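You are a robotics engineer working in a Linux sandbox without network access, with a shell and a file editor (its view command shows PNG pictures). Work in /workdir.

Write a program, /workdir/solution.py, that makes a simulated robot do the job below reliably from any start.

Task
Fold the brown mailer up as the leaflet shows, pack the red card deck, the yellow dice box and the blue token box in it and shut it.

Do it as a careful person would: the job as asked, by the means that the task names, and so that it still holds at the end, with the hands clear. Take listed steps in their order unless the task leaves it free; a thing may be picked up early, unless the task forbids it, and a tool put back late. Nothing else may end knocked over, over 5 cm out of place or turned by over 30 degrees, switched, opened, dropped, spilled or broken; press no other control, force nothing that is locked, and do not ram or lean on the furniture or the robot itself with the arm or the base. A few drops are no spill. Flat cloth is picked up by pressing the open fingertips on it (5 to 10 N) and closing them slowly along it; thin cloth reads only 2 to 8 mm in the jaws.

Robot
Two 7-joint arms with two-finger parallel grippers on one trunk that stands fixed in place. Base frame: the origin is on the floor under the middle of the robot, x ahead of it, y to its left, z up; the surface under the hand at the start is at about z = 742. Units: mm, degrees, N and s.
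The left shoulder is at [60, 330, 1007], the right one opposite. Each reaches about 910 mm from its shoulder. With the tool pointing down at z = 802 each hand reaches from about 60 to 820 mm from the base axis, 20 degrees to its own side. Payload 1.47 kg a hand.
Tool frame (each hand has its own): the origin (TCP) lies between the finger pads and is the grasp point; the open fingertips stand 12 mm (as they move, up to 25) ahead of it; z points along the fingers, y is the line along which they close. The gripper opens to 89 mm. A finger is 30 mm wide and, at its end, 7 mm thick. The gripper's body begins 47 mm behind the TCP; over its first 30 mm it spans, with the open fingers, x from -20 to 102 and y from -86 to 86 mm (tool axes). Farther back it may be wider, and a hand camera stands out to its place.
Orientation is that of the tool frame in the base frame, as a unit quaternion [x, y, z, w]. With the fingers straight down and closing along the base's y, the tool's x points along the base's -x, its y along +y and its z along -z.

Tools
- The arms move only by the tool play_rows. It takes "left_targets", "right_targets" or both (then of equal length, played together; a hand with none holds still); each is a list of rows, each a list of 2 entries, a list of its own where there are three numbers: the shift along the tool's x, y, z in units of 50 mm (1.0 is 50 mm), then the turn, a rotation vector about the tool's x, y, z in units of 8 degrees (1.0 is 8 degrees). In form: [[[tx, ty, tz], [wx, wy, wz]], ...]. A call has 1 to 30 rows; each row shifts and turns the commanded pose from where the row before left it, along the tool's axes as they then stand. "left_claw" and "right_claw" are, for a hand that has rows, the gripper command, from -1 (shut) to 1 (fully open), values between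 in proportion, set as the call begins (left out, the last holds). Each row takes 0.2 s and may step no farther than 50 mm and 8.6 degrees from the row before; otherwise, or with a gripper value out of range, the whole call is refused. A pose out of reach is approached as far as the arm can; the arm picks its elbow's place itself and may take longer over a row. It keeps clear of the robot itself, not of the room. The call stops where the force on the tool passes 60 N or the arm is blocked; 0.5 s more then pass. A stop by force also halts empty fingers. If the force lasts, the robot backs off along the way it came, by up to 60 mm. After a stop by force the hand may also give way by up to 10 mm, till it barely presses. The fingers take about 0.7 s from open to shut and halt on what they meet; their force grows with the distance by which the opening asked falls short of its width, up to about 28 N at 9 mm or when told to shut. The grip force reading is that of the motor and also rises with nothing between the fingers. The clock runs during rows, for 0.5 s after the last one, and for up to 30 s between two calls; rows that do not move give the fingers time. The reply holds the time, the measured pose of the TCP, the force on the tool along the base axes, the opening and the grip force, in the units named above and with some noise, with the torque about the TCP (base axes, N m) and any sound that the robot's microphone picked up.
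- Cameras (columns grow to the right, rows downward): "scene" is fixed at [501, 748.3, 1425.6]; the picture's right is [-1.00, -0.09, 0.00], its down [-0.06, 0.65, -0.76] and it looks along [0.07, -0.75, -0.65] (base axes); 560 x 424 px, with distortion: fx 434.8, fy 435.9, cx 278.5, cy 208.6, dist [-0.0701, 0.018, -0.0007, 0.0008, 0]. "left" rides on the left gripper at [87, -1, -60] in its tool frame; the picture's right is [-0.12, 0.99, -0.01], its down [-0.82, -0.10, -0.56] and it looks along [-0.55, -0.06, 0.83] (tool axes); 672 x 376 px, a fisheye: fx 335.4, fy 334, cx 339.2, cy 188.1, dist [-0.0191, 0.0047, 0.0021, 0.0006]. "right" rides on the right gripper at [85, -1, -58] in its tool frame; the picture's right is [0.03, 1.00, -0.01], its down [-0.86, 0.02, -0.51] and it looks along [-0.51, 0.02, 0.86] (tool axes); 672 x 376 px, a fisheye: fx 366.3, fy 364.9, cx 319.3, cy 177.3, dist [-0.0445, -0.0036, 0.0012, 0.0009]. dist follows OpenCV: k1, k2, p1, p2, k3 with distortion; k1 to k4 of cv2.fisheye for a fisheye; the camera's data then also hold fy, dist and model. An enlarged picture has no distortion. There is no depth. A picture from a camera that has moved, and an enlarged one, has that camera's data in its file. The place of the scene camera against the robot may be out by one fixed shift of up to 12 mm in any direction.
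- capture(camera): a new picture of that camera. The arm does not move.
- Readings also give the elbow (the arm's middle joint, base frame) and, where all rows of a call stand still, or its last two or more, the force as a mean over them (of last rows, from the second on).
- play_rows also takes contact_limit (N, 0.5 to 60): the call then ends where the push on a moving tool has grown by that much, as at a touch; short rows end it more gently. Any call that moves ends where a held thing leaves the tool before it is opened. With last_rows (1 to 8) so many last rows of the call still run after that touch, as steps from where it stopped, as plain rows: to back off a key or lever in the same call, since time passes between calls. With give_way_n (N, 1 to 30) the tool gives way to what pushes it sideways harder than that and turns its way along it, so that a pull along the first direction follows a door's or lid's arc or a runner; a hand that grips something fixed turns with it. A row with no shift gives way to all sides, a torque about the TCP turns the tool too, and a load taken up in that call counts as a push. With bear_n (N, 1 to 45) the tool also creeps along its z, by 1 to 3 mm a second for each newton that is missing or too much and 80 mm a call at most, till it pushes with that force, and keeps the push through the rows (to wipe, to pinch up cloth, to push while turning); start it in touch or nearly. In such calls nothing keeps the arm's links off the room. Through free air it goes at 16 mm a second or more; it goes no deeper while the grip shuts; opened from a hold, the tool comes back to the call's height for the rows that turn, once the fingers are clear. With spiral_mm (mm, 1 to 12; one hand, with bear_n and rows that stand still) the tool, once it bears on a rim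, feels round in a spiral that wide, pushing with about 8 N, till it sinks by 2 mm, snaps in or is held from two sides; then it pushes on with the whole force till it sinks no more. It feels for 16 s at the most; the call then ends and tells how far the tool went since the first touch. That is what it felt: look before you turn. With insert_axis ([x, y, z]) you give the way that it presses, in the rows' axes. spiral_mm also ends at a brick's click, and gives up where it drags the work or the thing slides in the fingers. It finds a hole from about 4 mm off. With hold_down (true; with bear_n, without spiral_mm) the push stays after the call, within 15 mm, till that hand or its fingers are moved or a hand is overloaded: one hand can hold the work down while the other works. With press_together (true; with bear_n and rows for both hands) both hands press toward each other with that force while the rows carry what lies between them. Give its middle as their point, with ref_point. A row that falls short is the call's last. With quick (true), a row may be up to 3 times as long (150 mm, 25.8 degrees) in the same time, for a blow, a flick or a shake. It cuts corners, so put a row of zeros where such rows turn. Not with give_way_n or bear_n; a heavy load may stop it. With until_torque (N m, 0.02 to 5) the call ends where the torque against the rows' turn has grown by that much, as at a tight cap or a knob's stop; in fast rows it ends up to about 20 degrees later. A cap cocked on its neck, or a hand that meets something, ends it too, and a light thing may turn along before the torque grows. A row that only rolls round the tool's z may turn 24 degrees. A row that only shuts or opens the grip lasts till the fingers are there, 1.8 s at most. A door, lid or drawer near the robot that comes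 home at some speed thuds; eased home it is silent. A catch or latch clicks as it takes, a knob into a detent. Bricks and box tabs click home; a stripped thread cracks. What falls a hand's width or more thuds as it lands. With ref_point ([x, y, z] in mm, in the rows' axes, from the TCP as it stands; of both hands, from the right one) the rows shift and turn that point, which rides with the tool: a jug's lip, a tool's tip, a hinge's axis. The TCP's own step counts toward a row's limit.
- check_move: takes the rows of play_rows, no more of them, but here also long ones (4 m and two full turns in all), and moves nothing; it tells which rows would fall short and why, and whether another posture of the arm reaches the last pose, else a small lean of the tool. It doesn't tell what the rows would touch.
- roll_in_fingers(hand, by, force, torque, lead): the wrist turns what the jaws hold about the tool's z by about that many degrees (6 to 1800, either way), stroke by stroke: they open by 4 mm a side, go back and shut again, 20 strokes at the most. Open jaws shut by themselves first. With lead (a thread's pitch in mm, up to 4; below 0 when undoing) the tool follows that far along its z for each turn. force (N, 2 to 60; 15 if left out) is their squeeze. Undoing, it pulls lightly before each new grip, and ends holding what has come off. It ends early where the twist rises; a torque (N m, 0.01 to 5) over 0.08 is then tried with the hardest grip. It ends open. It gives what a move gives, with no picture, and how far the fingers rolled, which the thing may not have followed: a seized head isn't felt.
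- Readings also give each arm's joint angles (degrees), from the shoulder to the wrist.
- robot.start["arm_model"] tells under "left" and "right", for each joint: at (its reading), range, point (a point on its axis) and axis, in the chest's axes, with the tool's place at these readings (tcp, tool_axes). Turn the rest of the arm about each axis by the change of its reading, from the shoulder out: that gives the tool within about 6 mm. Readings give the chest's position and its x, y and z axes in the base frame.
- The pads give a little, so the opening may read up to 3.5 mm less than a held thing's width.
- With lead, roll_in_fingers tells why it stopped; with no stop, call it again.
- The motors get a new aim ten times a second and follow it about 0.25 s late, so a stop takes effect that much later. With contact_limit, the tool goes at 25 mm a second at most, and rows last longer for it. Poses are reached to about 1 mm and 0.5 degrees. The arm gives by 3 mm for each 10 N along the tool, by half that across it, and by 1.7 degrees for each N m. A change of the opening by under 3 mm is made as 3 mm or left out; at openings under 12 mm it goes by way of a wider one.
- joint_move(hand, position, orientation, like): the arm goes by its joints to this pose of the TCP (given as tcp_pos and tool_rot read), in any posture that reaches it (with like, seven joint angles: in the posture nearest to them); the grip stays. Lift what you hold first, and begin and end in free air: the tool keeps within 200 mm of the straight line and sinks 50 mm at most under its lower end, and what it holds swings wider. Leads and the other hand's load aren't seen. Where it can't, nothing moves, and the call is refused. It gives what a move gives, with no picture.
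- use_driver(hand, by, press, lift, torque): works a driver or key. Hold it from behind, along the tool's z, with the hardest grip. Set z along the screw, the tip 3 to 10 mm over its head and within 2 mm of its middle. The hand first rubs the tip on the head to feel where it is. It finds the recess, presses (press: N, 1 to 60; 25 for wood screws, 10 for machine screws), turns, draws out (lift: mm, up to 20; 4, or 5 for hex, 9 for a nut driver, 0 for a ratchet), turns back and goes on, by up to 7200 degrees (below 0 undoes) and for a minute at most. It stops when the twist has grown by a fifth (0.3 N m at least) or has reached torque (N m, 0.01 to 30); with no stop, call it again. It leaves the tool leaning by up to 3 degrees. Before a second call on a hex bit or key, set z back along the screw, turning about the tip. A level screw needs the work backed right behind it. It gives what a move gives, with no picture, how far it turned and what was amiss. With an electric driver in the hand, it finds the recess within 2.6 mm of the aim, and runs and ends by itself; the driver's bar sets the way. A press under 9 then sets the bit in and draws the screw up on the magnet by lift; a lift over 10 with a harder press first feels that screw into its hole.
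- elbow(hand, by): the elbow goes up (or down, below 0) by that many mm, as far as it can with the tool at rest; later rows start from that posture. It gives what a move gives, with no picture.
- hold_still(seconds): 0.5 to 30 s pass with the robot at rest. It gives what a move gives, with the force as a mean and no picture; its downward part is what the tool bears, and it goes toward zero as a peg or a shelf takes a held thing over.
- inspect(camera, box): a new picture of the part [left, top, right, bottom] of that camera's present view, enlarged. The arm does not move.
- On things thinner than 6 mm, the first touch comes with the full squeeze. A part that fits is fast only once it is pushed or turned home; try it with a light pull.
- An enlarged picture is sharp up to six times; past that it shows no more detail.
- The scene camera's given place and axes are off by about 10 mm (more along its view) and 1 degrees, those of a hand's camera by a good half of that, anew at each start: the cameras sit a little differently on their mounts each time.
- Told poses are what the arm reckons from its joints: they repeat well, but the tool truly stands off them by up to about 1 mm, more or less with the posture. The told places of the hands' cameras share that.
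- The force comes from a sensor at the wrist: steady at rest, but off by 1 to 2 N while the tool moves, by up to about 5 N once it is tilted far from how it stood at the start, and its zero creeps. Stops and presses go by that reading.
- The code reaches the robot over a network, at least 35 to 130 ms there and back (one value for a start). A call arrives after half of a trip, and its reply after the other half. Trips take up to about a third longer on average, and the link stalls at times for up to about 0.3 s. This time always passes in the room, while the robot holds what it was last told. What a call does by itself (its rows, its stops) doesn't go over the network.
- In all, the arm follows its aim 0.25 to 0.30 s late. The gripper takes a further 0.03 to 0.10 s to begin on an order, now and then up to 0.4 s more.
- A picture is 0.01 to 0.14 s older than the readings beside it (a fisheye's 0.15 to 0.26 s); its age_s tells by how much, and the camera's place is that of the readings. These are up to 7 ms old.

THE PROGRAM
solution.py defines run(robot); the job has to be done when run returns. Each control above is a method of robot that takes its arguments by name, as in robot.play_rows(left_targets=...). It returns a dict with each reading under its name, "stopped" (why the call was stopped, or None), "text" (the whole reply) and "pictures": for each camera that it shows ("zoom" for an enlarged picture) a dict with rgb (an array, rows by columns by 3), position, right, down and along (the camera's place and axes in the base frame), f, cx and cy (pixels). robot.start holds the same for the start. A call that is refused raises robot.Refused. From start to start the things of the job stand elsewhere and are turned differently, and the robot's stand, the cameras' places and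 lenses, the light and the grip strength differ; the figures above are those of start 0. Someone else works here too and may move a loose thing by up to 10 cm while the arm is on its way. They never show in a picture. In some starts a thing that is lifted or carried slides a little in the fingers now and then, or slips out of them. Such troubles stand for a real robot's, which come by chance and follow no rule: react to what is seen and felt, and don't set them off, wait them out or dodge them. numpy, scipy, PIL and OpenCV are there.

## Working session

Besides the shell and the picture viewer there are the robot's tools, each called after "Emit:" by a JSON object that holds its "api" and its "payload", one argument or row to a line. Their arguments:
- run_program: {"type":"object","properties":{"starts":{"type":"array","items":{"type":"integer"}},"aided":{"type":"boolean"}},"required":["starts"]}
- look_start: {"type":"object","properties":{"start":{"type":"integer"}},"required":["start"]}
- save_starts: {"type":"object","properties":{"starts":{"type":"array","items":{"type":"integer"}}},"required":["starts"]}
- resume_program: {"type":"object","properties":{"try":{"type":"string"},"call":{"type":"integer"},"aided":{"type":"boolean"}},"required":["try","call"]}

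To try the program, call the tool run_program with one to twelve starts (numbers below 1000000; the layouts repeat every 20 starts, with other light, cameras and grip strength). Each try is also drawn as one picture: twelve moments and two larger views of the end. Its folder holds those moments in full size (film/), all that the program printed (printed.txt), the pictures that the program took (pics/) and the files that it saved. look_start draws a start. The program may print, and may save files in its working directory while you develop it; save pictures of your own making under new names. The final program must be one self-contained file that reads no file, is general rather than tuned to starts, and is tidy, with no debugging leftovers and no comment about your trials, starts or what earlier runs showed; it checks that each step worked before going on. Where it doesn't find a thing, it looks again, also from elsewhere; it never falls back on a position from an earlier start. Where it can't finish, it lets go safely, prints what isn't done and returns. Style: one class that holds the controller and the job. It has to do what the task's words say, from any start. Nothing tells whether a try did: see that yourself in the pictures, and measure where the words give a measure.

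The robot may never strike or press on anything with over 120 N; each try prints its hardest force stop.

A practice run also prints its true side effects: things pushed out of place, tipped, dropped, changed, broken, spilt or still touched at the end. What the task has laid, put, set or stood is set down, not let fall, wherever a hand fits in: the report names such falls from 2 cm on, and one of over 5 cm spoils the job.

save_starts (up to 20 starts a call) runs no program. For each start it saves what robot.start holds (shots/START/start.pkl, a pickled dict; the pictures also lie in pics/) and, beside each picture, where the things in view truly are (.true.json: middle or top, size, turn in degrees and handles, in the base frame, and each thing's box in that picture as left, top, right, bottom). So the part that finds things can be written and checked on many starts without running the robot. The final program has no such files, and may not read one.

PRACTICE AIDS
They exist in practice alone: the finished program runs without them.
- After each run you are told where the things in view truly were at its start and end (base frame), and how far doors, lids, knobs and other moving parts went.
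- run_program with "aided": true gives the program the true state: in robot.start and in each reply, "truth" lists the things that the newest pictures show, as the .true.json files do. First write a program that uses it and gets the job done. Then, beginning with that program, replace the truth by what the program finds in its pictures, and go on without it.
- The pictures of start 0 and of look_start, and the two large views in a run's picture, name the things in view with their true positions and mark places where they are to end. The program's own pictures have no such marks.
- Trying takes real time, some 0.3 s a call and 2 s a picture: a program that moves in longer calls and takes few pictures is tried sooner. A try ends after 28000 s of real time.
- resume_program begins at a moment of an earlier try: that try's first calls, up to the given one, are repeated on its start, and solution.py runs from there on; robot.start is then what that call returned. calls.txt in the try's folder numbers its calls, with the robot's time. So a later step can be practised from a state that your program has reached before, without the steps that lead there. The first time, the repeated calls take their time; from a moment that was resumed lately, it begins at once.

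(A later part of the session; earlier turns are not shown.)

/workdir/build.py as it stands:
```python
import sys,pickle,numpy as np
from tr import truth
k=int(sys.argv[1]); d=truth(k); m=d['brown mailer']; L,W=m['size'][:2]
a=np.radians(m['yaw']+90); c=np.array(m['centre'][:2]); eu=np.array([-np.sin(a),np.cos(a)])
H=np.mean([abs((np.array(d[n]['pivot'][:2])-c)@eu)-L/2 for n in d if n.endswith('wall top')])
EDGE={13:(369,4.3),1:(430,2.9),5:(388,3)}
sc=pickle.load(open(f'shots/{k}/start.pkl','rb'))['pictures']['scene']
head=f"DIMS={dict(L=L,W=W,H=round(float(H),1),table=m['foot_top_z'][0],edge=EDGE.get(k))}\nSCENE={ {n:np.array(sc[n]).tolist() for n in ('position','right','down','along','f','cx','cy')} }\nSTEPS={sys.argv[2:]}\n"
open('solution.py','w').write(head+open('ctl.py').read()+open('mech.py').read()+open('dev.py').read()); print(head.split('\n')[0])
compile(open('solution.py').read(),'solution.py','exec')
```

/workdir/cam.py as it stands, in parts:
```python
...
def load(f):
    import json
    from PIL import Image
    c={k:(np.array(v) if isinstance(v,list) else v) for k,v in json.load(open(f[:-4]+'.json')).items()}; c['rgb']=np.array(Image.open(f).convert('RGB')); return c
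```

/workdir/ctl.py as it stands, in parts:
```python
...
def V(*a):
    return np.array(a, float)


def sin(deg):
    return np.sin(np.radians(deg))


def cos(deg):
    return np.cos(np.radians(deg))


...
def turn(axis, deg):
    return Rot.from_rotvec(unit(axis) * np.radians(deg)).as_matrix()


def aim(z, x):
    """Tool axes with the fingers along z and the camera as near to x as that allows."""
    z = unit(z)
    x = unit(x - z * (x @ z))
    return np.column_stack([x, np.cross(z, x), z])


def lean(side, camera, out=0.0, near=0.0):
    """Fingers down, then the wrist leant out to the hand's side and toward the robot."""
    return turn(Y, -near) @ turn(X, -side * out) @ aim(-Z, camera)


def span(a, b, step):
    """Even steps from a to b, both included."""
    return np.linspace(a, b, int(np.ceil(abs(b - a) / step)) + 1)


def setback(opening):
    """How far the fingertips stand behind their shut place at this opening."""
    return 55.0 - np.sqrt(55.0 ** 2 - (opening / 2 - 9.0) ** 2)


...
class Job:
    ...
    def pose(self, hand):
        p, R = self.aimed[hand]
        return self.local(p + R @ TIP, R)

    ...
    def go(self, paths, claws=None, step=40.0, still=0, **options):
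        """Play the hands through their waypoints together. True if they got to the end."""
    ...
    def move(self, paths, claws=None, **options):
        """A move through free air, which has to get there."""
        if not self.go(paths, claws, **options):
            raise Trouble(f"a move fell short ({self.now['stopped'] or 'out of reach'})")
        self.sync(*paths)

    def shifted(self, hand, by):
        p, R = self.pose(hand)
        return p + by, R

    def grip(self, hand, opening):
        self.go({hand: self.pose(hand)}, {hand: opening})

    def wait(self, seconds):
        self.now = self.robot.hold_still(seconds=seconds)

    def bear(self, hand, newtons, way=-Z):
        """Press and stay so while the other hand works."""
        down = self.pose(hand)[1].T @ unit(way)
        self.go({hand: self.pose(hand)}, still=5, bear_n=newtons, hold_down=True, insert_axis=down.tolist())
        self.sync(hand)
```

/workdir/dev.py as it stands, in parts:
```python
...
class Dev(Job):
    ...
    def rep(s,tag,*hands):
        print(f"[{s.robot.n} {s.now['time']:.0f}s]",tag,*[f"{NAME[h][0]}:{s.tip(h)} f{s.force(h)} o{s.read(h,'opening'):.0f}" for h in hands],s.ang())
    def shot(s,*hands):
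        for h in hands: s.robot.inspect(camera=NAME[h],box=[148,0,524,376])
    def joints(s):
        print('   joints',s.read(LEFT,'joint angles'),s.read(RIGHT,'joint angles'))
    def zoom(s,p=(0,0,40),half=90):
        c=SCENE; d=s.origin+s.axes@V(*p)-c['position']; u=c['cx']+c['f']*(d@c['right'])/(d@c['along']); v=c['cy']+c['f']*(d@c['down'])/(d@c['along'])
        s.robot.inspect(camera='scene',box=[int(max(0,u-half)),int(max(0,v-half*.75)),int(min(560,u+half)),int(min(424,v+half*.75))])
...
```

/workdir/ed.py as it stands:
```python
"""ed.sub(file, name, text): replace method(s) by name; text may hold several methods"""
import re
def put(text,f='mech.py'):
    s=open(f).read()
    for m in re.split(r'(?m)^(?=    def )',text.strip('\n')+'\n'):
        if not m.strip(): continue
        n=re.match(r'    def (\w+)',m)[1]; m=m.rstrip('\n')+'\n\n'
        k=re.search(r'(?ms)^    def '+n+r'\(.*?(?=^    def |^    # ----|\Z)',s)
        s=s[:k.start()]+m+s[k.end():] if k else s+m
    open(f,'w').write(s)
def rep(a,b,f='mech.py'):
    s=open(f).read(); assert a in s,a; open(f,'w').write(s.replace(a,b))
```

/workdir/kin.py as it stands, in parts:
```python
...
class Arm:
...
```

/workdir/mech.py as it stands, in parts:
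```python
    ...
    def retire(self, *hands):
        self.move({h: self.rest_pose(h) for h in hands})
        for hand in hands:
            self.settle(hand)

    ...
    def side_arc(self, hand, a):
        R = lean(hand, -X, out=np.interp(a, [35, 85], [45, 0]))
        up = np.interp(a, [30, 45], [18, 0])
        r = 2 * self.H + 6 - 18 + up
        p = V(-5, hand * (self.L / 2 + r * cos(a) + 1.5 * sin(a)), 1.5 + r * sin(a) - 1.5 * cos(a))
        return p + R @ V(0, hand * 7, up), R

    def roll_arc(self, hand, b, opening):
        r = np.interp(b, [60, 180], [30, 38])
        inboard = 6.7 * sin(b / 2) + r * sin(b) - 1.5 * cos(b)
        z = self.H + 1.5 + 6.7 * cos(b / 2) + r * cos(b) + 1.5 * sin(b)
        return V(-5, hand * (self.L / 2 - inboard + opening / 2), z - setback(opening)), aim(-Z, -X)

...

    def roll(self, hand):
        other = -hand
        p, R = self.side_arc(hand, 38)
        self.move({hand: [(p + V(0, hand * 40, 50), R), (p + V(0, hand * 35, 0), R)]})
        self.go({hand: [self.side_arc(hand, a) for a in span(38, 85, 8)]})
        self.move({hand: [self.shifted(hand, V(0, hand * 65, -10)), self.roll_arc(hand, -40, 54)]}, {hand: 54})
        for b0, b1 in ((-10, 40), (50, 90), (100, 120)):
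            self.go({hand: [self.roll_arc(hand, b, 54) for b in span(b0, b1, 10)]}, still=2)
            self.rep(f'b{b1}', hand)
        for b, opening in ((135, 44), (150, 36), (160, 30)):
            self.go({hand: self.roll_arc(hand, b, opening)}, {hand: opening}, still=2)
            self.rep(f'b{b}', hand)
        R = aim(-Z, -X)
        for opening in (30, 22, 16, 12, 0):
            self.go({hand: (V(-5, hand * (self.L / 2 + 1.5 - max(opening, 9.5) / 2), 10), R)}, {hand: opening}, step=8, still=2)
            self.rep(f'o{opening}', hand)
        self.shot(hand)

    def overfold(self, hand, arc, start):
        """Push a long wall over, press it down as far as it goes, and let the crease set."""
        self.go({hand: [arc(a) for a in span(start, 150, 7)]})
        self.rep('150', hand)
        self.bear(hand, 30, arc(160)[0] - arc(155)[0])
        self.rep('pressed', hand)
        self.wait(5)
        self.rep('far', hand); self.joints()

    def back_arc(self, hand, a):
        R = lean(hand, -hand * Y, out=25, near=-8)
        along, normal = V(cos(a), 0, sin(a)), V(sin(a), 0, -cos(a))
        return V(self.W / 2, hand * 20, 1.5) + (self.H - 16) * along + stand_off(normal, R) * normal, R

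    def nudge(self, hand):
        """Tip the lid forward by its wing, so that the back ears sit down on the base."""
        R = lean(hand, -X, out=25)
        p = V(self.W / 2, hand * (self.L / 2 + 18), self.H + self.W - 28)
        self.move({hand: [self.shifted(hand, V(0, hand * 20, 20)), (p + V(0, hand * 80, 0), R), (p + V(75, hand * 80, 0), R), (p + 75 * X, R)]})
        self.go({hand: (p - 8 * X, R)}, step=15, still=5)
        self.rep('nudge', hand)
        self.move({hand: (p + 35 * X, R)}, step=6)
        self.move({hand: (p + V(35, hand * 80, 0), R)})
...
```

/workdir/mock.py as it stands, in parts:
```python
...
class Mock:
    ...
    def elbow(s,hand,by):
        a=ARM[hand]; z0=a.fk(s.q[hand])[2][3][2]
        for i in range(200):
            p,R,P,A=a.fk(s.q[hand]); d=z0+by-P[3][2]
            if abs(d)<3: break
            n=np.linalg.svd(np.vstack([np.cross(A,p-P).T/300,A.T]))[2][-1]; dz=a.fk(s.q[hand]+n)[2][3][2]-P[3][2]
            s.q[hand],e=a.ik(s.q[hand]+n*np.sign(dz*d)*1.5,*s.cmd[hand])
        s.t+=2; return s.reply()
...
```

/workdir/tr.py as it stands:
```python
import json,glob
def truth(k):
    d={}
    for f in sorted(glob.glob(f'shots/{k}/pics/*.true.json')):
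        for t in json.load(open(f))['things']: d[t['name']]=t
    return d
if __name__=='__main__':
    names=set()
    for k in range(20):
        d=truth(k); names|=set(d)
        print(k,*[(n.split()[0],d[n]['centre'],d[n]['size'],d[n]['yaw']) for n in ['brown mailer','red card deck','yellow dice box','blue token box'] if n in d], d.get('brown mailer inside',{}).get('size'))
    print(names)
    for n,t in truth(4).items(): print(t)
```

View /workdir/v/a.png

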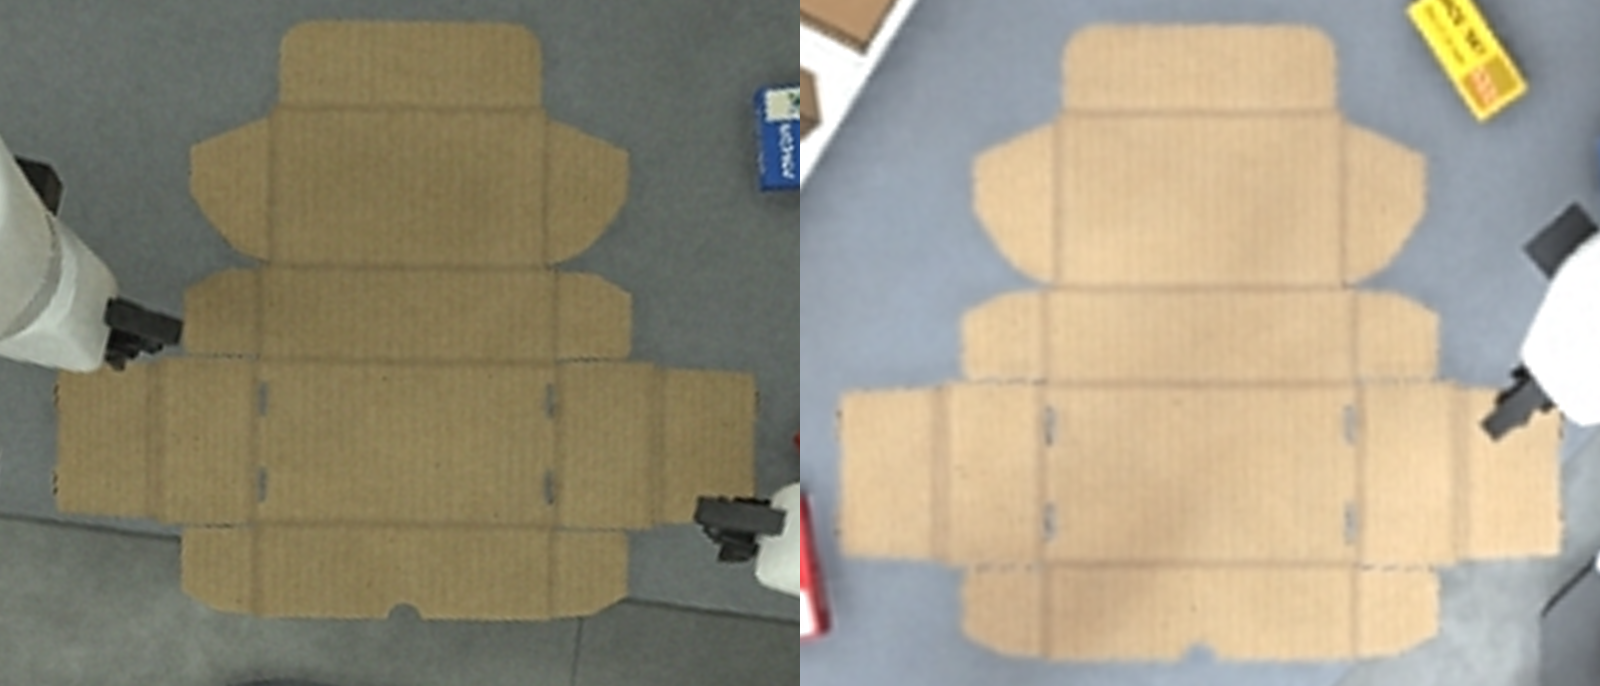

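```bash
cd /workdir
python3 - <<'E'
from tr import truth
import numpy as np
for k in range(20):
    d=truth(k)
    try:
        m=d['brown mailer']; L,W=m['size'][:2]; a=np.radians(m['yaw']+90); c=np.array(m['centre'][:2]); eu=np.array([-np.sin(a),np.cos(a)])
        H=np.mean([abs((np.array(d[n]['pivot'][:2])-c)@eu)-L/2 for n in d if n.endswith('wall top')])
        it=[d.get(n) for n in('red card deck','yellow dice box','blue token box')]
        s=sum(i['size'][1] for i in it if i)
        print(k,L,W,round(H),d.get('brown mailer inside',{}).get('size'),[i and i['size'] for i in it],s,L-s,'|',c,(m['yaw']+90),[i and [int(x) for x in i['centre'][:2]] for i in it])
    except Exception as e: print(k,e)
E
```

```text
0 199.0 121.0 72 [155.0, 94.0] [[89.0, 57.0, 16.0], [79.0, 34.0, 17.0], [68.0, 47.0, 16.0]] 138.0 61.0 | [495.   3.] 40.0 [[476, 301], [572, -310], [754, -122]]
1 194.0 108.0 73 [150.0, 81.0] [[97.0, 62.0, 17.0], [84.0, 36.0, 15.0], [69.0, 48.0, 16.0]] 146.0 48.0 | [529. -87.] -3.0 [[639, 283], [715, -290], [616, -442]]
2 208.0 116.0 66 [163.0, 89.0] [[97.0, 62.0, 16.0], [90.0, 39.0, 17.0], [76.0, 53.0, 16.0]] 154.0 54.0 | [563.  63.] 32.0 [[647, -353], [644, -247], [672, 356]]
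3 187.0 112.0 69 [143.0, 85.0] [[88.0, 56.0, 15.0], [78.0, 33.0, 17.0], [71.0, 49.0, 16.0]] 138.0 49.0 | [ 553. -158.] -10.0 [[626, -414], [468, -482], [826, 52]]
4 182.0 123.0 69 [137.0, 96.0] [[92.0, 59.0, 16.0], [85.0, 36.0, 17.0], [75.0, 52.0, 17.0]] 147.0 35.0 | [586. 144.] 1.0 [[473, -225], [685, -250], [714, 395]]
5 216.0 122.0 66 [172.0, 95.0] [[94.0, 60.0, 17.0], [89.0, 38.0, 15.0], [77.0, 54.0, 16.0]] 152.0 64.0 | [556. 121.] -41.0 [[696, 382], [654, -205], [506, -250]]
6 197.0 124.0 68 [152.0, 97.0] [[93.0, 60.0, 15.0], [87.0, 37.0, 15.0], [73.0, 50.0, 15.0]] 147.0 50.0 | [ 466. -199.] -22.0 [[525, -533], [788, 15], [556, -422]]
7 187.0 125.0 65 [142.0, 98.0] [[84.0, 54.0, 17.0], [87.0, 37.0, 17.0], [71.0, 49.0, 17.0]] 140.0 47.0 | [551. 101.] 24.0 [[607, -235], [624, 408], [774, -74]]
8 202.0 125.0 75 [157.0, 98.0] [[88.0, 57.0, 15.0], [86.0, 37.0, 16.0], [76.0, 52.0, 15.0]] 146.0 56.0 | [520. -38.] -32.0 [[682, 248], [418, -390], [605, -364]]
9 193.0 112.0 75 [149.0, 85.0] [[93.0, 60.0, 16.0], [89.0, 38.0, 16.0], [77.0, 53.0, 16.0]] 151.0 42.0 | [496. -46.] 29.0 [[672, 263], [515, -329], [707, -283]]
10 209.0 108.0 68 [164.0, 81.0] [[85.0, 55.0, 15.0], [82.0, 35.0, 15.0], [73.0, 51.0, 16.0]] 141.0 68.0 | [478. -56.] -7.0 [[624, 282], [506, -480], [625, -348]]
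11 188.0 107.0 72 [144.0, 81.0] [[93.0, 60.0, 15.0], [78.0, 33.0, 15.0], [68.0, 47.0, 17.0]] 140.0 48.0 | [588. -18.] -28.0 [[704, 298], [849, -301], [671, -403]]
12 200.0 110.0 69 [156.0, 83.0] [[93.0, 60.0, 15.0], [85.0, 36.0, 15.0], [70.0, 48.0, 16.0]] 144.0 56.0 | [555. -46.] -17.0 [[728, -399], [525, 363], [638, -293]]
13 216.0 115.0 67 [172.0, 88.0] [[93.0, 60.0, 17.0], [88.0, 38.0, 16.0], [69.0, 48.0, 17.0]] 146.0 70.0 | [457.   5.] 12.0 [[532, -316], [571, 452], [725, -213]]
14 195.0 108.0 73 [151.0, 81.0] [[91.0, 59.0, 16.0], [80.0, 34.0, 15.0], [73.0, 51.0, 16.0]] 144.0 51.0 | [512.  91.] 26.0 [[676, 393], [473, -287], [684, -297]]
15 182.0 118.0 65 [138.0, 91.0] [[84.0, 54.0, 17.0], [90.0, 39.0, 16.0], [69.0, 48.0, 17.0]] 141.0 41.0 | [ 533. -137.] 42.0 [[657, -430], [475, -411], [766, 222]]
16 197.0 118.0 75 [152.0, 91.0] [[93.0, 60.0, 17.0], [82.0, 35.0, 16.0], [76.0, 53.0, 16.0]] 148.0 49.0 | [ 499. -126.] 1.0 [[664, 124], [532, -520], [397, -498]]
17 208.0 110.0 74 [164.0, 84.0] [[88.0, 57.0, 16.0], [90.0, 38.0, 17.0], [70.0, 49.0, 17.0]] 144.0 64.0 | [566. 239.] 0.0 [[739, 499], [832, 37], [657, -134]]
18 203.0 110.0 71 [159.0, 84.0] [[96.0, 62.0, 15.0], [90.0, 39.0, 15.0], [68.0, 47.0, 17.0]] 148.0 55.0 | [564. 108.] -17.0 [[704, 424], [573, -216], [714, -284]]
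19 189.0 124.0 72 [144.0, 97.0] [[87.0, 56.0, 15.0], [90.0, 39.0, 15.0], [78.0, 54.0, 16.0]] 149.0 40.0 | [ 480. -239.] 5.0 [[524, -528], [637, 132], [623, -437]]
```

```bash
cd /workdir
python3 - <<'E'
from ed import *
put('''
    def roll(self, hand):
        p, R = self.side_arc(hand, 38)
        self.move({hand: [(p + V(0, hand * 40, 50), R), (p + V(0, hand * 35, 0), R)]})
        self.go({hand: [self.side_arc(hand, a) for a in span(38, 85, 8)]})
        self.move({hand: [self.shifted(hand, V(0, hand * 65, -10)), self.roll_arc(hand, -40, 54)]}, {hand: 54})
        self.go({hand: [self.roll_arc(hand, b, 54) for b in span(-10, 120, 10)]})
        self.rep('b120', hand)
        for b, opening in ((135, 44), (150, 36)):
            self.go({hand: self.roll_arc(hand, b, opening)}, {hand: opening}, still=1)
        R = aim(-Z, -X)
        for opening in (32, 20, 0):
            self.go({hand: (V(-5, hand * (self.L / 2 + 1.5 - max(opening, 9.5) / 2), self.H - 54), R)}, {hand: opening}, step=8, still=2)
            self.rep(f'o{opening}', hand)
        self.grip(hand, 30)
        self.move({hand: self.shifted(hand, 75 * Z)})
        self.rep('off', hand)
        self.move({hand: [self.pose(hand)] * 3 + [(V(0, hand * (self.L / 2 - 6), self.H + 8), R)]}, {hand: 0})
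        self.bear(hand, 15)
        self.wait(4)
        self.rep('seated', hand)
        self.move({hand: self.shifted(hand, V(-20, 0, 60))})
        self.rep('free', hand)

    def pack(self, hand, item, floor):
        centre, along, size = item
        along = along * np.sign(-hand * along[1])
        R = aim(-Z, along)
        opening = min(size[1] + 24, 89)
        p = centre * V(1, 1, 0) + (5 - setback(size[1])) * Z
        self.move({hand: [(p + 130 * Z, R), (p + 30 * Z, R), (p, R)]}, {hand: opening})
        self.go({hand: (p, R)}, {hand: size[1] - 5}, still=3)
        self.rep('grasp', hand)
        q, Q = V(3, 0, floor + p[2]), aim(-Z, -X)
        high = V(0, 0, self.H + 30)
        self.carrying = True
        self.move({hand: [(p + high, R), (V(p[0], hand * (self.L / 2 + 190), high[2]), R), (V(-30, hand * (self.L / 2 + 170), high[2]), Q),
                          (high - 30 * X, Q), (high + 3 * X, Q), (q + 6 * Z, Q)]})
        self.go({hand: (q - 3 * Z, Q)}, step=3, contact_limit=4)
        self.carrying = False
        self.rep('set', hand)
        self.grip(hand, size[1] + 7)
        self.move({hand: [(high + 3 * X, Q), (high + V(-30, 0, 20), Q)]})
        self.retire(hand)

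    def wing_arc(self, hand, b, opening):
        r = 44
        x = self.W / 2 - r * sin(b) + 1.5 * cos(b) + opening / 2
        y = self.L / 2 - 11.5 + r * cos(b) + 1.5 * sin(b) - setback(opening)
        return V(x, hand * y, self.H + 57), lean(hand, -hand * Y, out=88)

    def wing(self, hand):
        p, R = self.wing_arc(hand, -35, 54)
        self.move({hand: [(p + V(-80, hand * 70, 20), R), (p + hand * 55 * Y, R), (p, R)]}, {hand: 54})
        for b0, b1 in ((-20, 30), (40, 80), (90, 115)):
            self.go({hand: [self.wing_arc(hand, b, 54) for b in span(b0, b1, 10)]}, still=2)
            self.rep(f'b{b1}', hand)
        for b, opening in ((132, 37), (148, 27), (162, 16.5)):
            self.go({hand: self.wing_arc(hand, b, opening)}, {hand: opening}, still=1)
            self.rep(f'b{b}', hand)
        self.wait(5)
        self.shot(hand)
        p, R = self.wing_arc(hand, 80, 54)
        self.move({hand: [self.wing_arc(hand, b, 54) for b in (135, 120, 100)] + [(p, R), (p + hand * 60 * Y, R)]}, {hand: 54})
        self.rep('free', hand)

    def flap_pose(self, hand, lid, flap):
        """Where the hand is that holds the tuck flap by its side edge, at these angles of lid and flap."""
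        along = turn(Y, -lid - flap) @ Z
        p = V(self.W / 2, hand * (self.L / 2 - 32), self.H + 1.5) + (self.W - 3) * turn(Y, -lid) @ Z + 22 * along
        return p, aim(-hand * Y, -along)

    def steady(self, hand):
        """Bear on the top of the side wall, clear of the wing."""
        R = lean(hand, -X, out=50)
        p = V(-5, hand * (self.L / 2 - 6), self.H + 9)
        self.move({hand: [(p + V(0, hand * 50, 30), R), (p + 5 * Z, R)]}, {hand: 0})
        self.bear(hand, 15)

    def tuck(self, hand):
        p, R = self.flap_pose(hand, 0, 0)
        out = p + hand * 60 * Y
        self.move({hand: [(out + hand * 40 * Y, turn(Y, -a) @ R) for a in (180, 90, 0)] + [(out, R), (p, R)]}, {hand: 70})
        self.rep('at flap', hand); self.joints()
        self.go({hand: (p, R)}, {hand: 0}, still=3)
        self.rep('pinched', hand)
        for path in ([(5, 20), (10, 40), (15, 60), (20, 80)], [(30, 95), (40, 107)], [(50, 107), (55, 107)], [(62, 106)], [(68, 103)]):
            self.go({hand: [self.flap_pose(hand, *angles) for angles in path]}, still=2)
            self.rep(f'{path[-1]}', hand, -hand)
        self.shot(hand); self.zoom(half=50)
        self.grip(hand, 13)
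        self.rep('open', hand)
        self.move({hand: self.shifted(hand, hand * 70 * Y)})
        self.rep('out', hand)
''')
E
cat >> dev.py <<'E'
def item(s,name):
    t=s.robot.truth[name]
    return s.axes.T@(V(*t['centre'])-s.origin), s.axes.T@turn(Z,t['yaw'])@X, t['size']
E
python3 -c "
import pickle
from kin import Arm
print(Arm(pickle.load(open('shots/13/start.pkl','rb'))['arm_model']['left']).lim)"
python3 mock.py "[(500,0,0),(560,0,0)]" ready "hold_front(1)" "side_wall(-1)" "nudge(-1)" "roll(-1)" "retire(-1)" "let_go(1)" "retire(1)" "pack(-1,(V(30,-316,8),V(.7,.7,0),(93,60,17)),3)" "hold_front(1)" "wing(-1)" "retire(-1)" "let_go(1)" "retire(1)" "steady(1)" "tuck(-1)"
```

```text
[[-175.  175.]
 [-116.  118.]
 [-175.  175.]
 [  -3.  181.]
 [-175.  175.]
 [ -95.  178.]
 [-175.  175.]]
hold_front(1)
(500, 0, 0)       4s arms  225 |L err  -0 J2  52 J4 135 J6  39 body 230 tab  88 lim  42(J4) sw 55.. 69
(560, 0, 0)       4s arms  218 |L err  -0 J2  51 J4 124 J6  43 body 250 tab  88 lim  47(J4) sw 55.. 70
side_wall(-1)
(500, 0, 0)      11s arms   84 |L err  -0 J2  67 J4 135 J6  39 body 245 tab  88 lim  46(J4) sw 66.. 67 |R err  -0 J2  53 J4 115 J6  60 body 124 tab  17 lim  13(J2) sw 56..101
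(560, 0, 0)      11s arms   84 |L err  -0 J2  69 J4 124 J6  43 body 278 tab  88 lim  47(J2) sw 68.. 69 |R err  -0 J2  52 J4 102 J6  58 body 134 tab  17 lim  13(J2) sw 56..100
nudge(-1)
(500, 0, 0)       8s arms  108 |R err  -0 J2  66 J4  92 J6  75 body 265 tab 189 lim  35(J2) sw 73.. 90
(560, 0, 0)       8s arms  108 |R err  -0 J2  66 J4  73 J6  76 body 283 tab 189 lim  30(J7) sw 72.. 89
roll(-1)
(500, 0, 0)      25s arms   40 |R err  -0 J2  67 J4 113 J6  69 body 149 tab  67 lim  15(J2) sw 74..102
(560, 0, 0)      25s arms   40 |R err  -0 J2  66 J4  99 J6  68 body 164 tab  67 lim  18(J2) sw 73..100
retire(-1)
(500, 0, 0)       4s arms   69 |R err  -0 J2  53 J4 116 J6  80 body 255 tab 192 lim  49(J4) sw 58.. 73
(560, 0, 0)       4s arms   68 |R err  -0 J2  52 J4 105 J6  79 body 254 tab 192 lim  48(J4) sw 56.. 72
let_go(1)
(500, 0, 0)       2s arms  225 |L err  -0 J2  67 J4 135 J6  39 body 235 tab  89 lim  44(J4) sw 66.. 68
(560, 0, 0)       2s arms  218 |L err  -0 J2  69 J4 124 J6  43 body 274 tab  89 lim  47(J2) sw 68.. 70
retire(1)
(500, 0, 0)       2s arms  256 |L err  -0 J2  48 J4 133 J6  49 body 229 tab 153 lim  41(J4) sw 51.. 65
(560, 0, 0)       2s arms  251 |L err  -0 J2  48 J4 129 J6  51 body 249 tab 153 lim  47(J4) sw 51.. 66
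pack(-1,(V(30,-316,8),V(.7,.7,0),(93,60,17)),3)
(500, 0, 0)      19s arms  146 |R err  -0 J2  51 J4 101 J6  62 body 252 tab  55 lim  45(J2) sw 54.. 75
(560, 0, 0)      19s arms  145 |R err  -0 J2  48 J4  87 J6  63 body 253 tab  55 lim  43(J2) sw 53.. 72
hold_front(1)
(500, 0, 0)       4s arms  225 |L err  -0 J2  50 J4 135 J6  37 body 230 tab  88 lim  41(J4) sw 53.. 67
(560, 0, 0)       4s arms  218 |L err  -0 J2  49 J4 124 J6  41 body 249 tab  88 lim  47(J4) sw 53.. 68
wing(-1)
(500, 0, 0)      20s arms   92 |R err  -0 J2  56 J4 100 J6  40 body  67 tab  51 lim   0(J2) sw 60..113
(560, 0, 0)      20s arms   92 |R err  -0 J2  54 J4  82 J6  45 body  77 tab  57 lim   0(J2) sw 58..114
retire(-1)
(500, 0, 0)       3s arms  172 |R err  -0 J2  40 J4 124 J6  42 body 102 tab  93 lim   8(J2) sw 42..106
(560, 0, 0)       3s arms  170 |R err  -0 J2  42 J4 111 J6  44 body 104 tab  93 lim   7(J2) sw 44..107
let_go(1)
(500, 0, 0)       2s arms  225 |L err  -0 J2  65 J4 135 J6  37 body 235 tab  89 lim  43(J4) sw 63.. 66
(560, 0, 0)       2s arms  218 |L err  -0 J2  67 J4 124 J6  41 body 273 tab  89 lim  49(J2) sw 66.. 67
retire(1)
(500, 0, 0)       2s arms  256 |L err  -0 J2  46 J4 133 J6  48 body 229 tab 153 lim  41(J4) sw 49.. 63
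(560, 0, 0)       2s arms  252 |L err  -0 J2  46 J4 129 J6  50 body 248 tab 153 lim  46(J4) sw 49.. 64
steady(1)
(500, 0, 0)       6s arms  331 |L err  -0 J2  49 J4 130 J6  49 body 163 tab  88 lim  19(J2) sw 52.. 99
(560, 0, 0)       6s arms  334 |L err  -0 J2  48 J4 118 J6  48 body 174 tab  88 lim  19(J2) sw 51.. 98
tuck(-1)
(500, 0, 0)      22s arms  161 |R err  -0 J2  46 J4 117 J6  30 body  59 tab  40 lim   4(J2) sw 48..112
(560, 0, 0)      22s arms  161 |R err  -0 J2  47 J4 102 J6  35 body  59 tab  34 lim   0(J2) sw 50..112
```

```bash
cd /workdir && python3 - <<'E'
from ed import *
rep("""        self.grip(hand, 30)
        self.move({hand: self.shifted(hand, 75 * Z)})
""","""        self.grip(hand, 30)
        self.seat(hand)

    def seat(self, hand):
        R = aim(-Z, -X)
        self.move({hand: self.shifted(hand, 75 * Z)})
""")
rep("""        p, R = self.wing_arc(hand, -35, 54)
""","""        p, R = self.wing_arc(hand, -35, 54)
        self.elbow(hand, 220)
""")
rep("""        out = p + hand * 60 * Y
""","""        out = p + hand * 60 * Y
        self.elbow(hand, 220)
""")
E
python3 mock.py "[(500,0,0),(560,0,0)]" ready "hold_front(1)" "wing(-1)" "retire(-1)" "let_go(1)" "retire(1)" "steady(1)" "tuck(-1)" | grep -A2 -E "wing|tuck"
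python3 build.py 13 look "seat(1)" "retire(1)" "let_go(-1)" "retire(-1)" look "hold_front(1)" "side_wall(-1)" "s.go({-1: [s.side_arc(-1,a) for s,a in zip([s]*9,span(85,38,8))]})" "nudge(-1)" "roll(-1)" "retire(-1)" "let_go(1)" "retire(1)" "s.robot.capture(camera='scene')" look "pack(-1,item(s,'red card deck'),3)" "pack(-1,item(s,'blue token box'),20)" "pack(1,item(s,'yellow dice box'),37)" "zoom(half=50)" "rep('packed')"
```

```text
wing(-1)
(500, 0, 0)      20s arms   92 |R err  -0 J2  55 J4 100 J6  40 body  67 tab  51 lim   0(J2) sw 59..113
(560, 0, 0)      20s arms   92 |R err  -0 J2  55 J4  82 J6  45 body  77 tab  57 lim   0(J2) sw 59..114
--
tuck(-1)
(500, 0, 0)      24s arms  161 |R err  -0 J2  51 J4 116 J6  31 body  43 tab  27 lim   1(J2) sw 54..115
(560, 0, 0)      22s arms  161 |R err  -0 J2  47 J4 102 J6  35 body  59 tab  34 lim   0(J2) sw 50..112
DIMS={'L': 216.0, 'W': 115.0, 'H': 66.9, 'table': 734.0, 'edge': (369, 4.3)}
```

Emit:
{"api": "resume_program", "payload": {
  "try": "032_start13",
  "call": 103,
  "aided": true
}}

```text
start 13: the program ran to its end; ended at 387 s after 64 calls; force stops 1, the hardest at 64 N; side effects: none; picture: runs/033_start13/film.png
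truly, at the start (base frame, mm): brown mailer middle [457.0, 5.0, 735.0], turned -78.0 degrees; red card deck middle [532.0, -316.0, 742.0], turned 134.0 degrees; brown mailer inside top [461.0, 6.0, 737.0], turned -78.0 degrees; yellow dice box middle [571.0, 452.0, 742.0], turned 62.0 degrees; blue token box middle [725.0, -213.0, 742.0], turned 17.0 degrees; brown mailer left inner wall middle [412.0, 214.0, 735.0], turned to 0.0 degrees (shut 90.0, open 0.0); brown mailer left wall top middle [420.0, 179.0, 735.0], turned to 0.0 degrees (shut 90.0, open 0.0); brown mailer left outer wall middle [427.0, 143.0, 735.0], turned to -0.0 degrees (shut 90.0, open 0.0); brown mailer left back ear middle [517.0, 151.0, 735.0], turned to 0.0 degrees (shut 90.0, open 0.0); brown mailer left front ear middle [342.0, 113.0, 735.0], turned to -0.0 degrees (shut 90.0, open 0.0); brown mailer right front ear middle [397.0, -141.0, 735.0], turned to -0.0 degrees (shut 90.0, open 0.0); brown mailer right inner wall middle [502.0, -205.0, 735.0], turned to 0.0 degrees (shut 90.0, open 0.0); brown mailer right wall top middle [494.0, -170.0, 735.0], turned to 0.0 degrees (shut 90.0, open 0.0); brown mailer left lid wing middle [608.0, 161.0, 735.0], turned to 0.0 degrees (shut 90.0, open 0.0); brown mailer right outer wall middle [487.0, -134.0, 735.0], turned to -0.0 degrees (shut 90.0, open 0.0); brown mailer back wall middle [546.0, 24.0, 735.0], turned to -0.0 degrees (shut 90.0, open 0.0)
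truly, at the end (base frame, mm): brown mailer middle [501.0, 13.0, 735.0], turned -93.0 degrees; red card deck middle [504.0, 10.0, 745.0], turned 177.0 degrees; brown mailer inside top [505.0, 13.0, 737.0], turned -93.0 degrees; yellow dice box middle [503.0, 10.0, 778.0], turned -3.0 degrees; blue token box middle [505.0, 10.0, 762.0], turned 177.0 degrees; brown mailer right wall top middle [492.0, -137.0, 790.0], turned to 56.0 degrees (shut 90.0, open 0.0); brown mailer right inner wall middle [494.0, -113.0, 816.0], turned to 29.0 degrees (shut 90.0, open 0.0); brown mailer left lid wing middle [574.0, 130.0, 857.0], turned to 1.2 degrees (shut 90.0, open 0.0); brown mailer right lid wing middle [554.0, -111.0, 858.0], turned to 13.6 degrees (shut 90.0, open 0.0); brown mailer left wall top middle [507.0, 118.0, 802.0], turned to 89.5 degrees (shut 90.0, open 0.0); brown mailer left front ear middle [475.0, 120.0, 767.0], turned to 89.5 degrees (shut 90.0, open 0.0); brown mailer left outer wall middle [508.0, 121.0, 769.0], turned to 89.6 degrees (shut 90.0, open 0.0); brown mailer left inner wall middle [507.0, 114.0, 769.0], turned to 89.9 degrees (shut 90.0, open 0.0); brown mailer right outer wall middle [493.0, -116.0, 761.0], turned to 50.0 degrees (shut 90.0, open 0.0); brown mailer right front ear middle [463.0, -90.0, 767.0], turned to 88.8 degrees (shut 90.0, open 0.0); brown mailer left back ear middle [540.0, 116.0, 768.0], turned to 89.5 degrees (shut 90.0, open 0.0)
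truly, parts that move: brown mailer left inner wall turns from 90 (shut) to 0 (open) degrees: 0 at the start, 0 to 108.6 on the way, 89.9 at the end; brown mailer left wall top turns from 90 (shut) to 0 (open) degrees: 0 at the start, 0 to 99.7 on the way, 89.5 at the end; brown mailer left outer wall turns from 90 (shut) to 0 (open) degrees: -0 at the start, -0 to 90.4 on the way, 89.6 at the end; brown mailer left back ear turns from 90 (shut) to 0 (open) degrees: 0 at the start, 0 to 90 on the way, 89.5 at the end; brown mailer left front ear turns from 90 (shut) to 0 (open) degrees: -0 at the start, -0 to 90.1 on the way, 89.5 at the end; brown mailer right front ear turns from 90 (shut) to 0 (open) degrees: -0 at the start, -0 to 101.7 on the way, 88.8 at the end; brown mailer right inner wall turns from 90 (shut) to 0 (open) degrees: 0 at the start, 0 to 57.2 on the way, 29 at the end; brown mailer right wall top turns from 90 (shut) to 0 (open) degrees: 0 at the start, -0.2 to 106.5 on the way, 56 at the end
7.2 13.9] o44 FW=90 LBE=90 LFE=90 LIW=90 LOW=90 LWT=90 RBE=89 RFE=89 RIW=53 ROW=86 RWT=78 M=[ 0. 20. 36.] 1.0 t19
   # 30 ['stopped in row 1 (right hand): the held thing left the tool; the commanded pose is now the measured one']
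[32 312s] off r:[  -5.  -105.1   85.6] f[ 0.4 -0.1  0.3] o31 FW=90 LFE=90 LIW=90 LOW=90 LWT=90 RBE=87 RFE=89 RIW=31 RLW=14 ROW=52 RWT=61 M=[ 0. 21. 36.] 0.0 t19
[35 320s] seated r:[   0.8 -101.5   65.4] f[-1.9 -3.4 14.2] o0 FW=90 LFE=90 LIW=90 LOW=90 LWT=90 RBE=84 RFE=89 RIW=39 RLW=14 ROW=46 RWT=79 M=[ 0. 22. 36.] 0.0 t19
[36 321s] free r:[ -20.3 -102.2  118.2] f[ 0.   0.1 -0.1] o0 FW=90 LBE=90 LFE=90 LIW=90 LOW=90 LWT=90 L=-5 RFE=89 RIW=29 RLW=14 RWT=58 M=[ 0. 21. 36.] 0.0 t19
== retire(-1) after call 36
== let_go(1) after call 37
== retire(1) after call 39
== s.robot.capture(camera='scene') after call 40
== look after call 41
== pack(-1,item(s,'red card deck'),3) after call 41
[43 335s] grasp r:[  80.5 -301.2    1.1] f[ 0.1 -0.1  1.4] o60 LFE=90 LIW=90 LLW=1 LOW=90 LWT=90 RBE=85 RFE=89 RIW=29 RLW=14 ROW=49 RWT=58 M=[0. 0. 1.] -3.0 t0
   # 45 ["stopped in row 4 (right hand): the force on the tool changed by as much as was asked; the commanded pose now lies on the row's line, as far along as the tool got"]
[45 341s] set r:[ 3.4 -0.3  4.3] f[0.3 0.2 0.2] o60 BW=88 FW=90 LBE=90 LFE=90 LIW=90 LOW=90 LWT=90 L=-5 RBE=86 RFE=89 ROW=51 M=[-0.2  3.   1. ] -3.0 t0
== pack(-1,item(s,'blue token box'),20) after call 48
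[50 352s] grasp r:[ 235.3 -210.9    3.4] f[-0.2  0.3  1.9] o47 LBE=90 LFE=90 LIW=90 LLW=1 LOW=90 LWT=90 RBE=86 RIW=29 RLW=14 ROW=51 RWT=57 M=[-0.2  3.   1. ] -3.0 t0
   # 53 ["stopped in row 3 (right hand): the force on the tool changed by as much as was asked; the commanded pose now lies on the row's line, as far along as the tool got"]
[53 362s] set r:[ 3.8  0.2 22.9] f[0.1 0.1 0.2] o47 BW=88 FW=90 LBE=90 LFE=90 LIW=90 LOW=90 LWT=90 L=-5 RBE=87 RFE=89 RIW=29 M=[-0.2  3.   1. ] -3.0 t0
== pack(1,item(s,'yellow dice box'),37) after call 56
[58 374s] grasp l:[ 46.7 445.2   3.8] f[-0.3  0.1  0.4] o38 LBE=90 LLW=1 LOW=90 L=-5 RBE=87 RFE=89 RIW=29 RLW=14 ROW=50 RWT=56 TF=1 M=[-0.2  3.   1. ] -3.0 t0
[60 380s] set l:[ 2.8  0.3 40.5] f[-0.3  0.5  3.2] o38 BW=88 FW=90 LBE=90 LFE=90 LIW=90 LOW=90 LWT=90 L=-5 RBE=87 RFE=89 RIW=29 M=[-0.2  3.   1. ] -3.0 t0
== zoom(half=50) after call 63
== rep('packed') after call 64
[64 387s] packed LBE=90 LFE=90 LIW=90 LLW=1 LOW=90 LWT=90 RFE=89 RIW=29 RLW=14 ROW=50 RWT=56 M=[-0.2  3.   1. ] -3.0 t0
```

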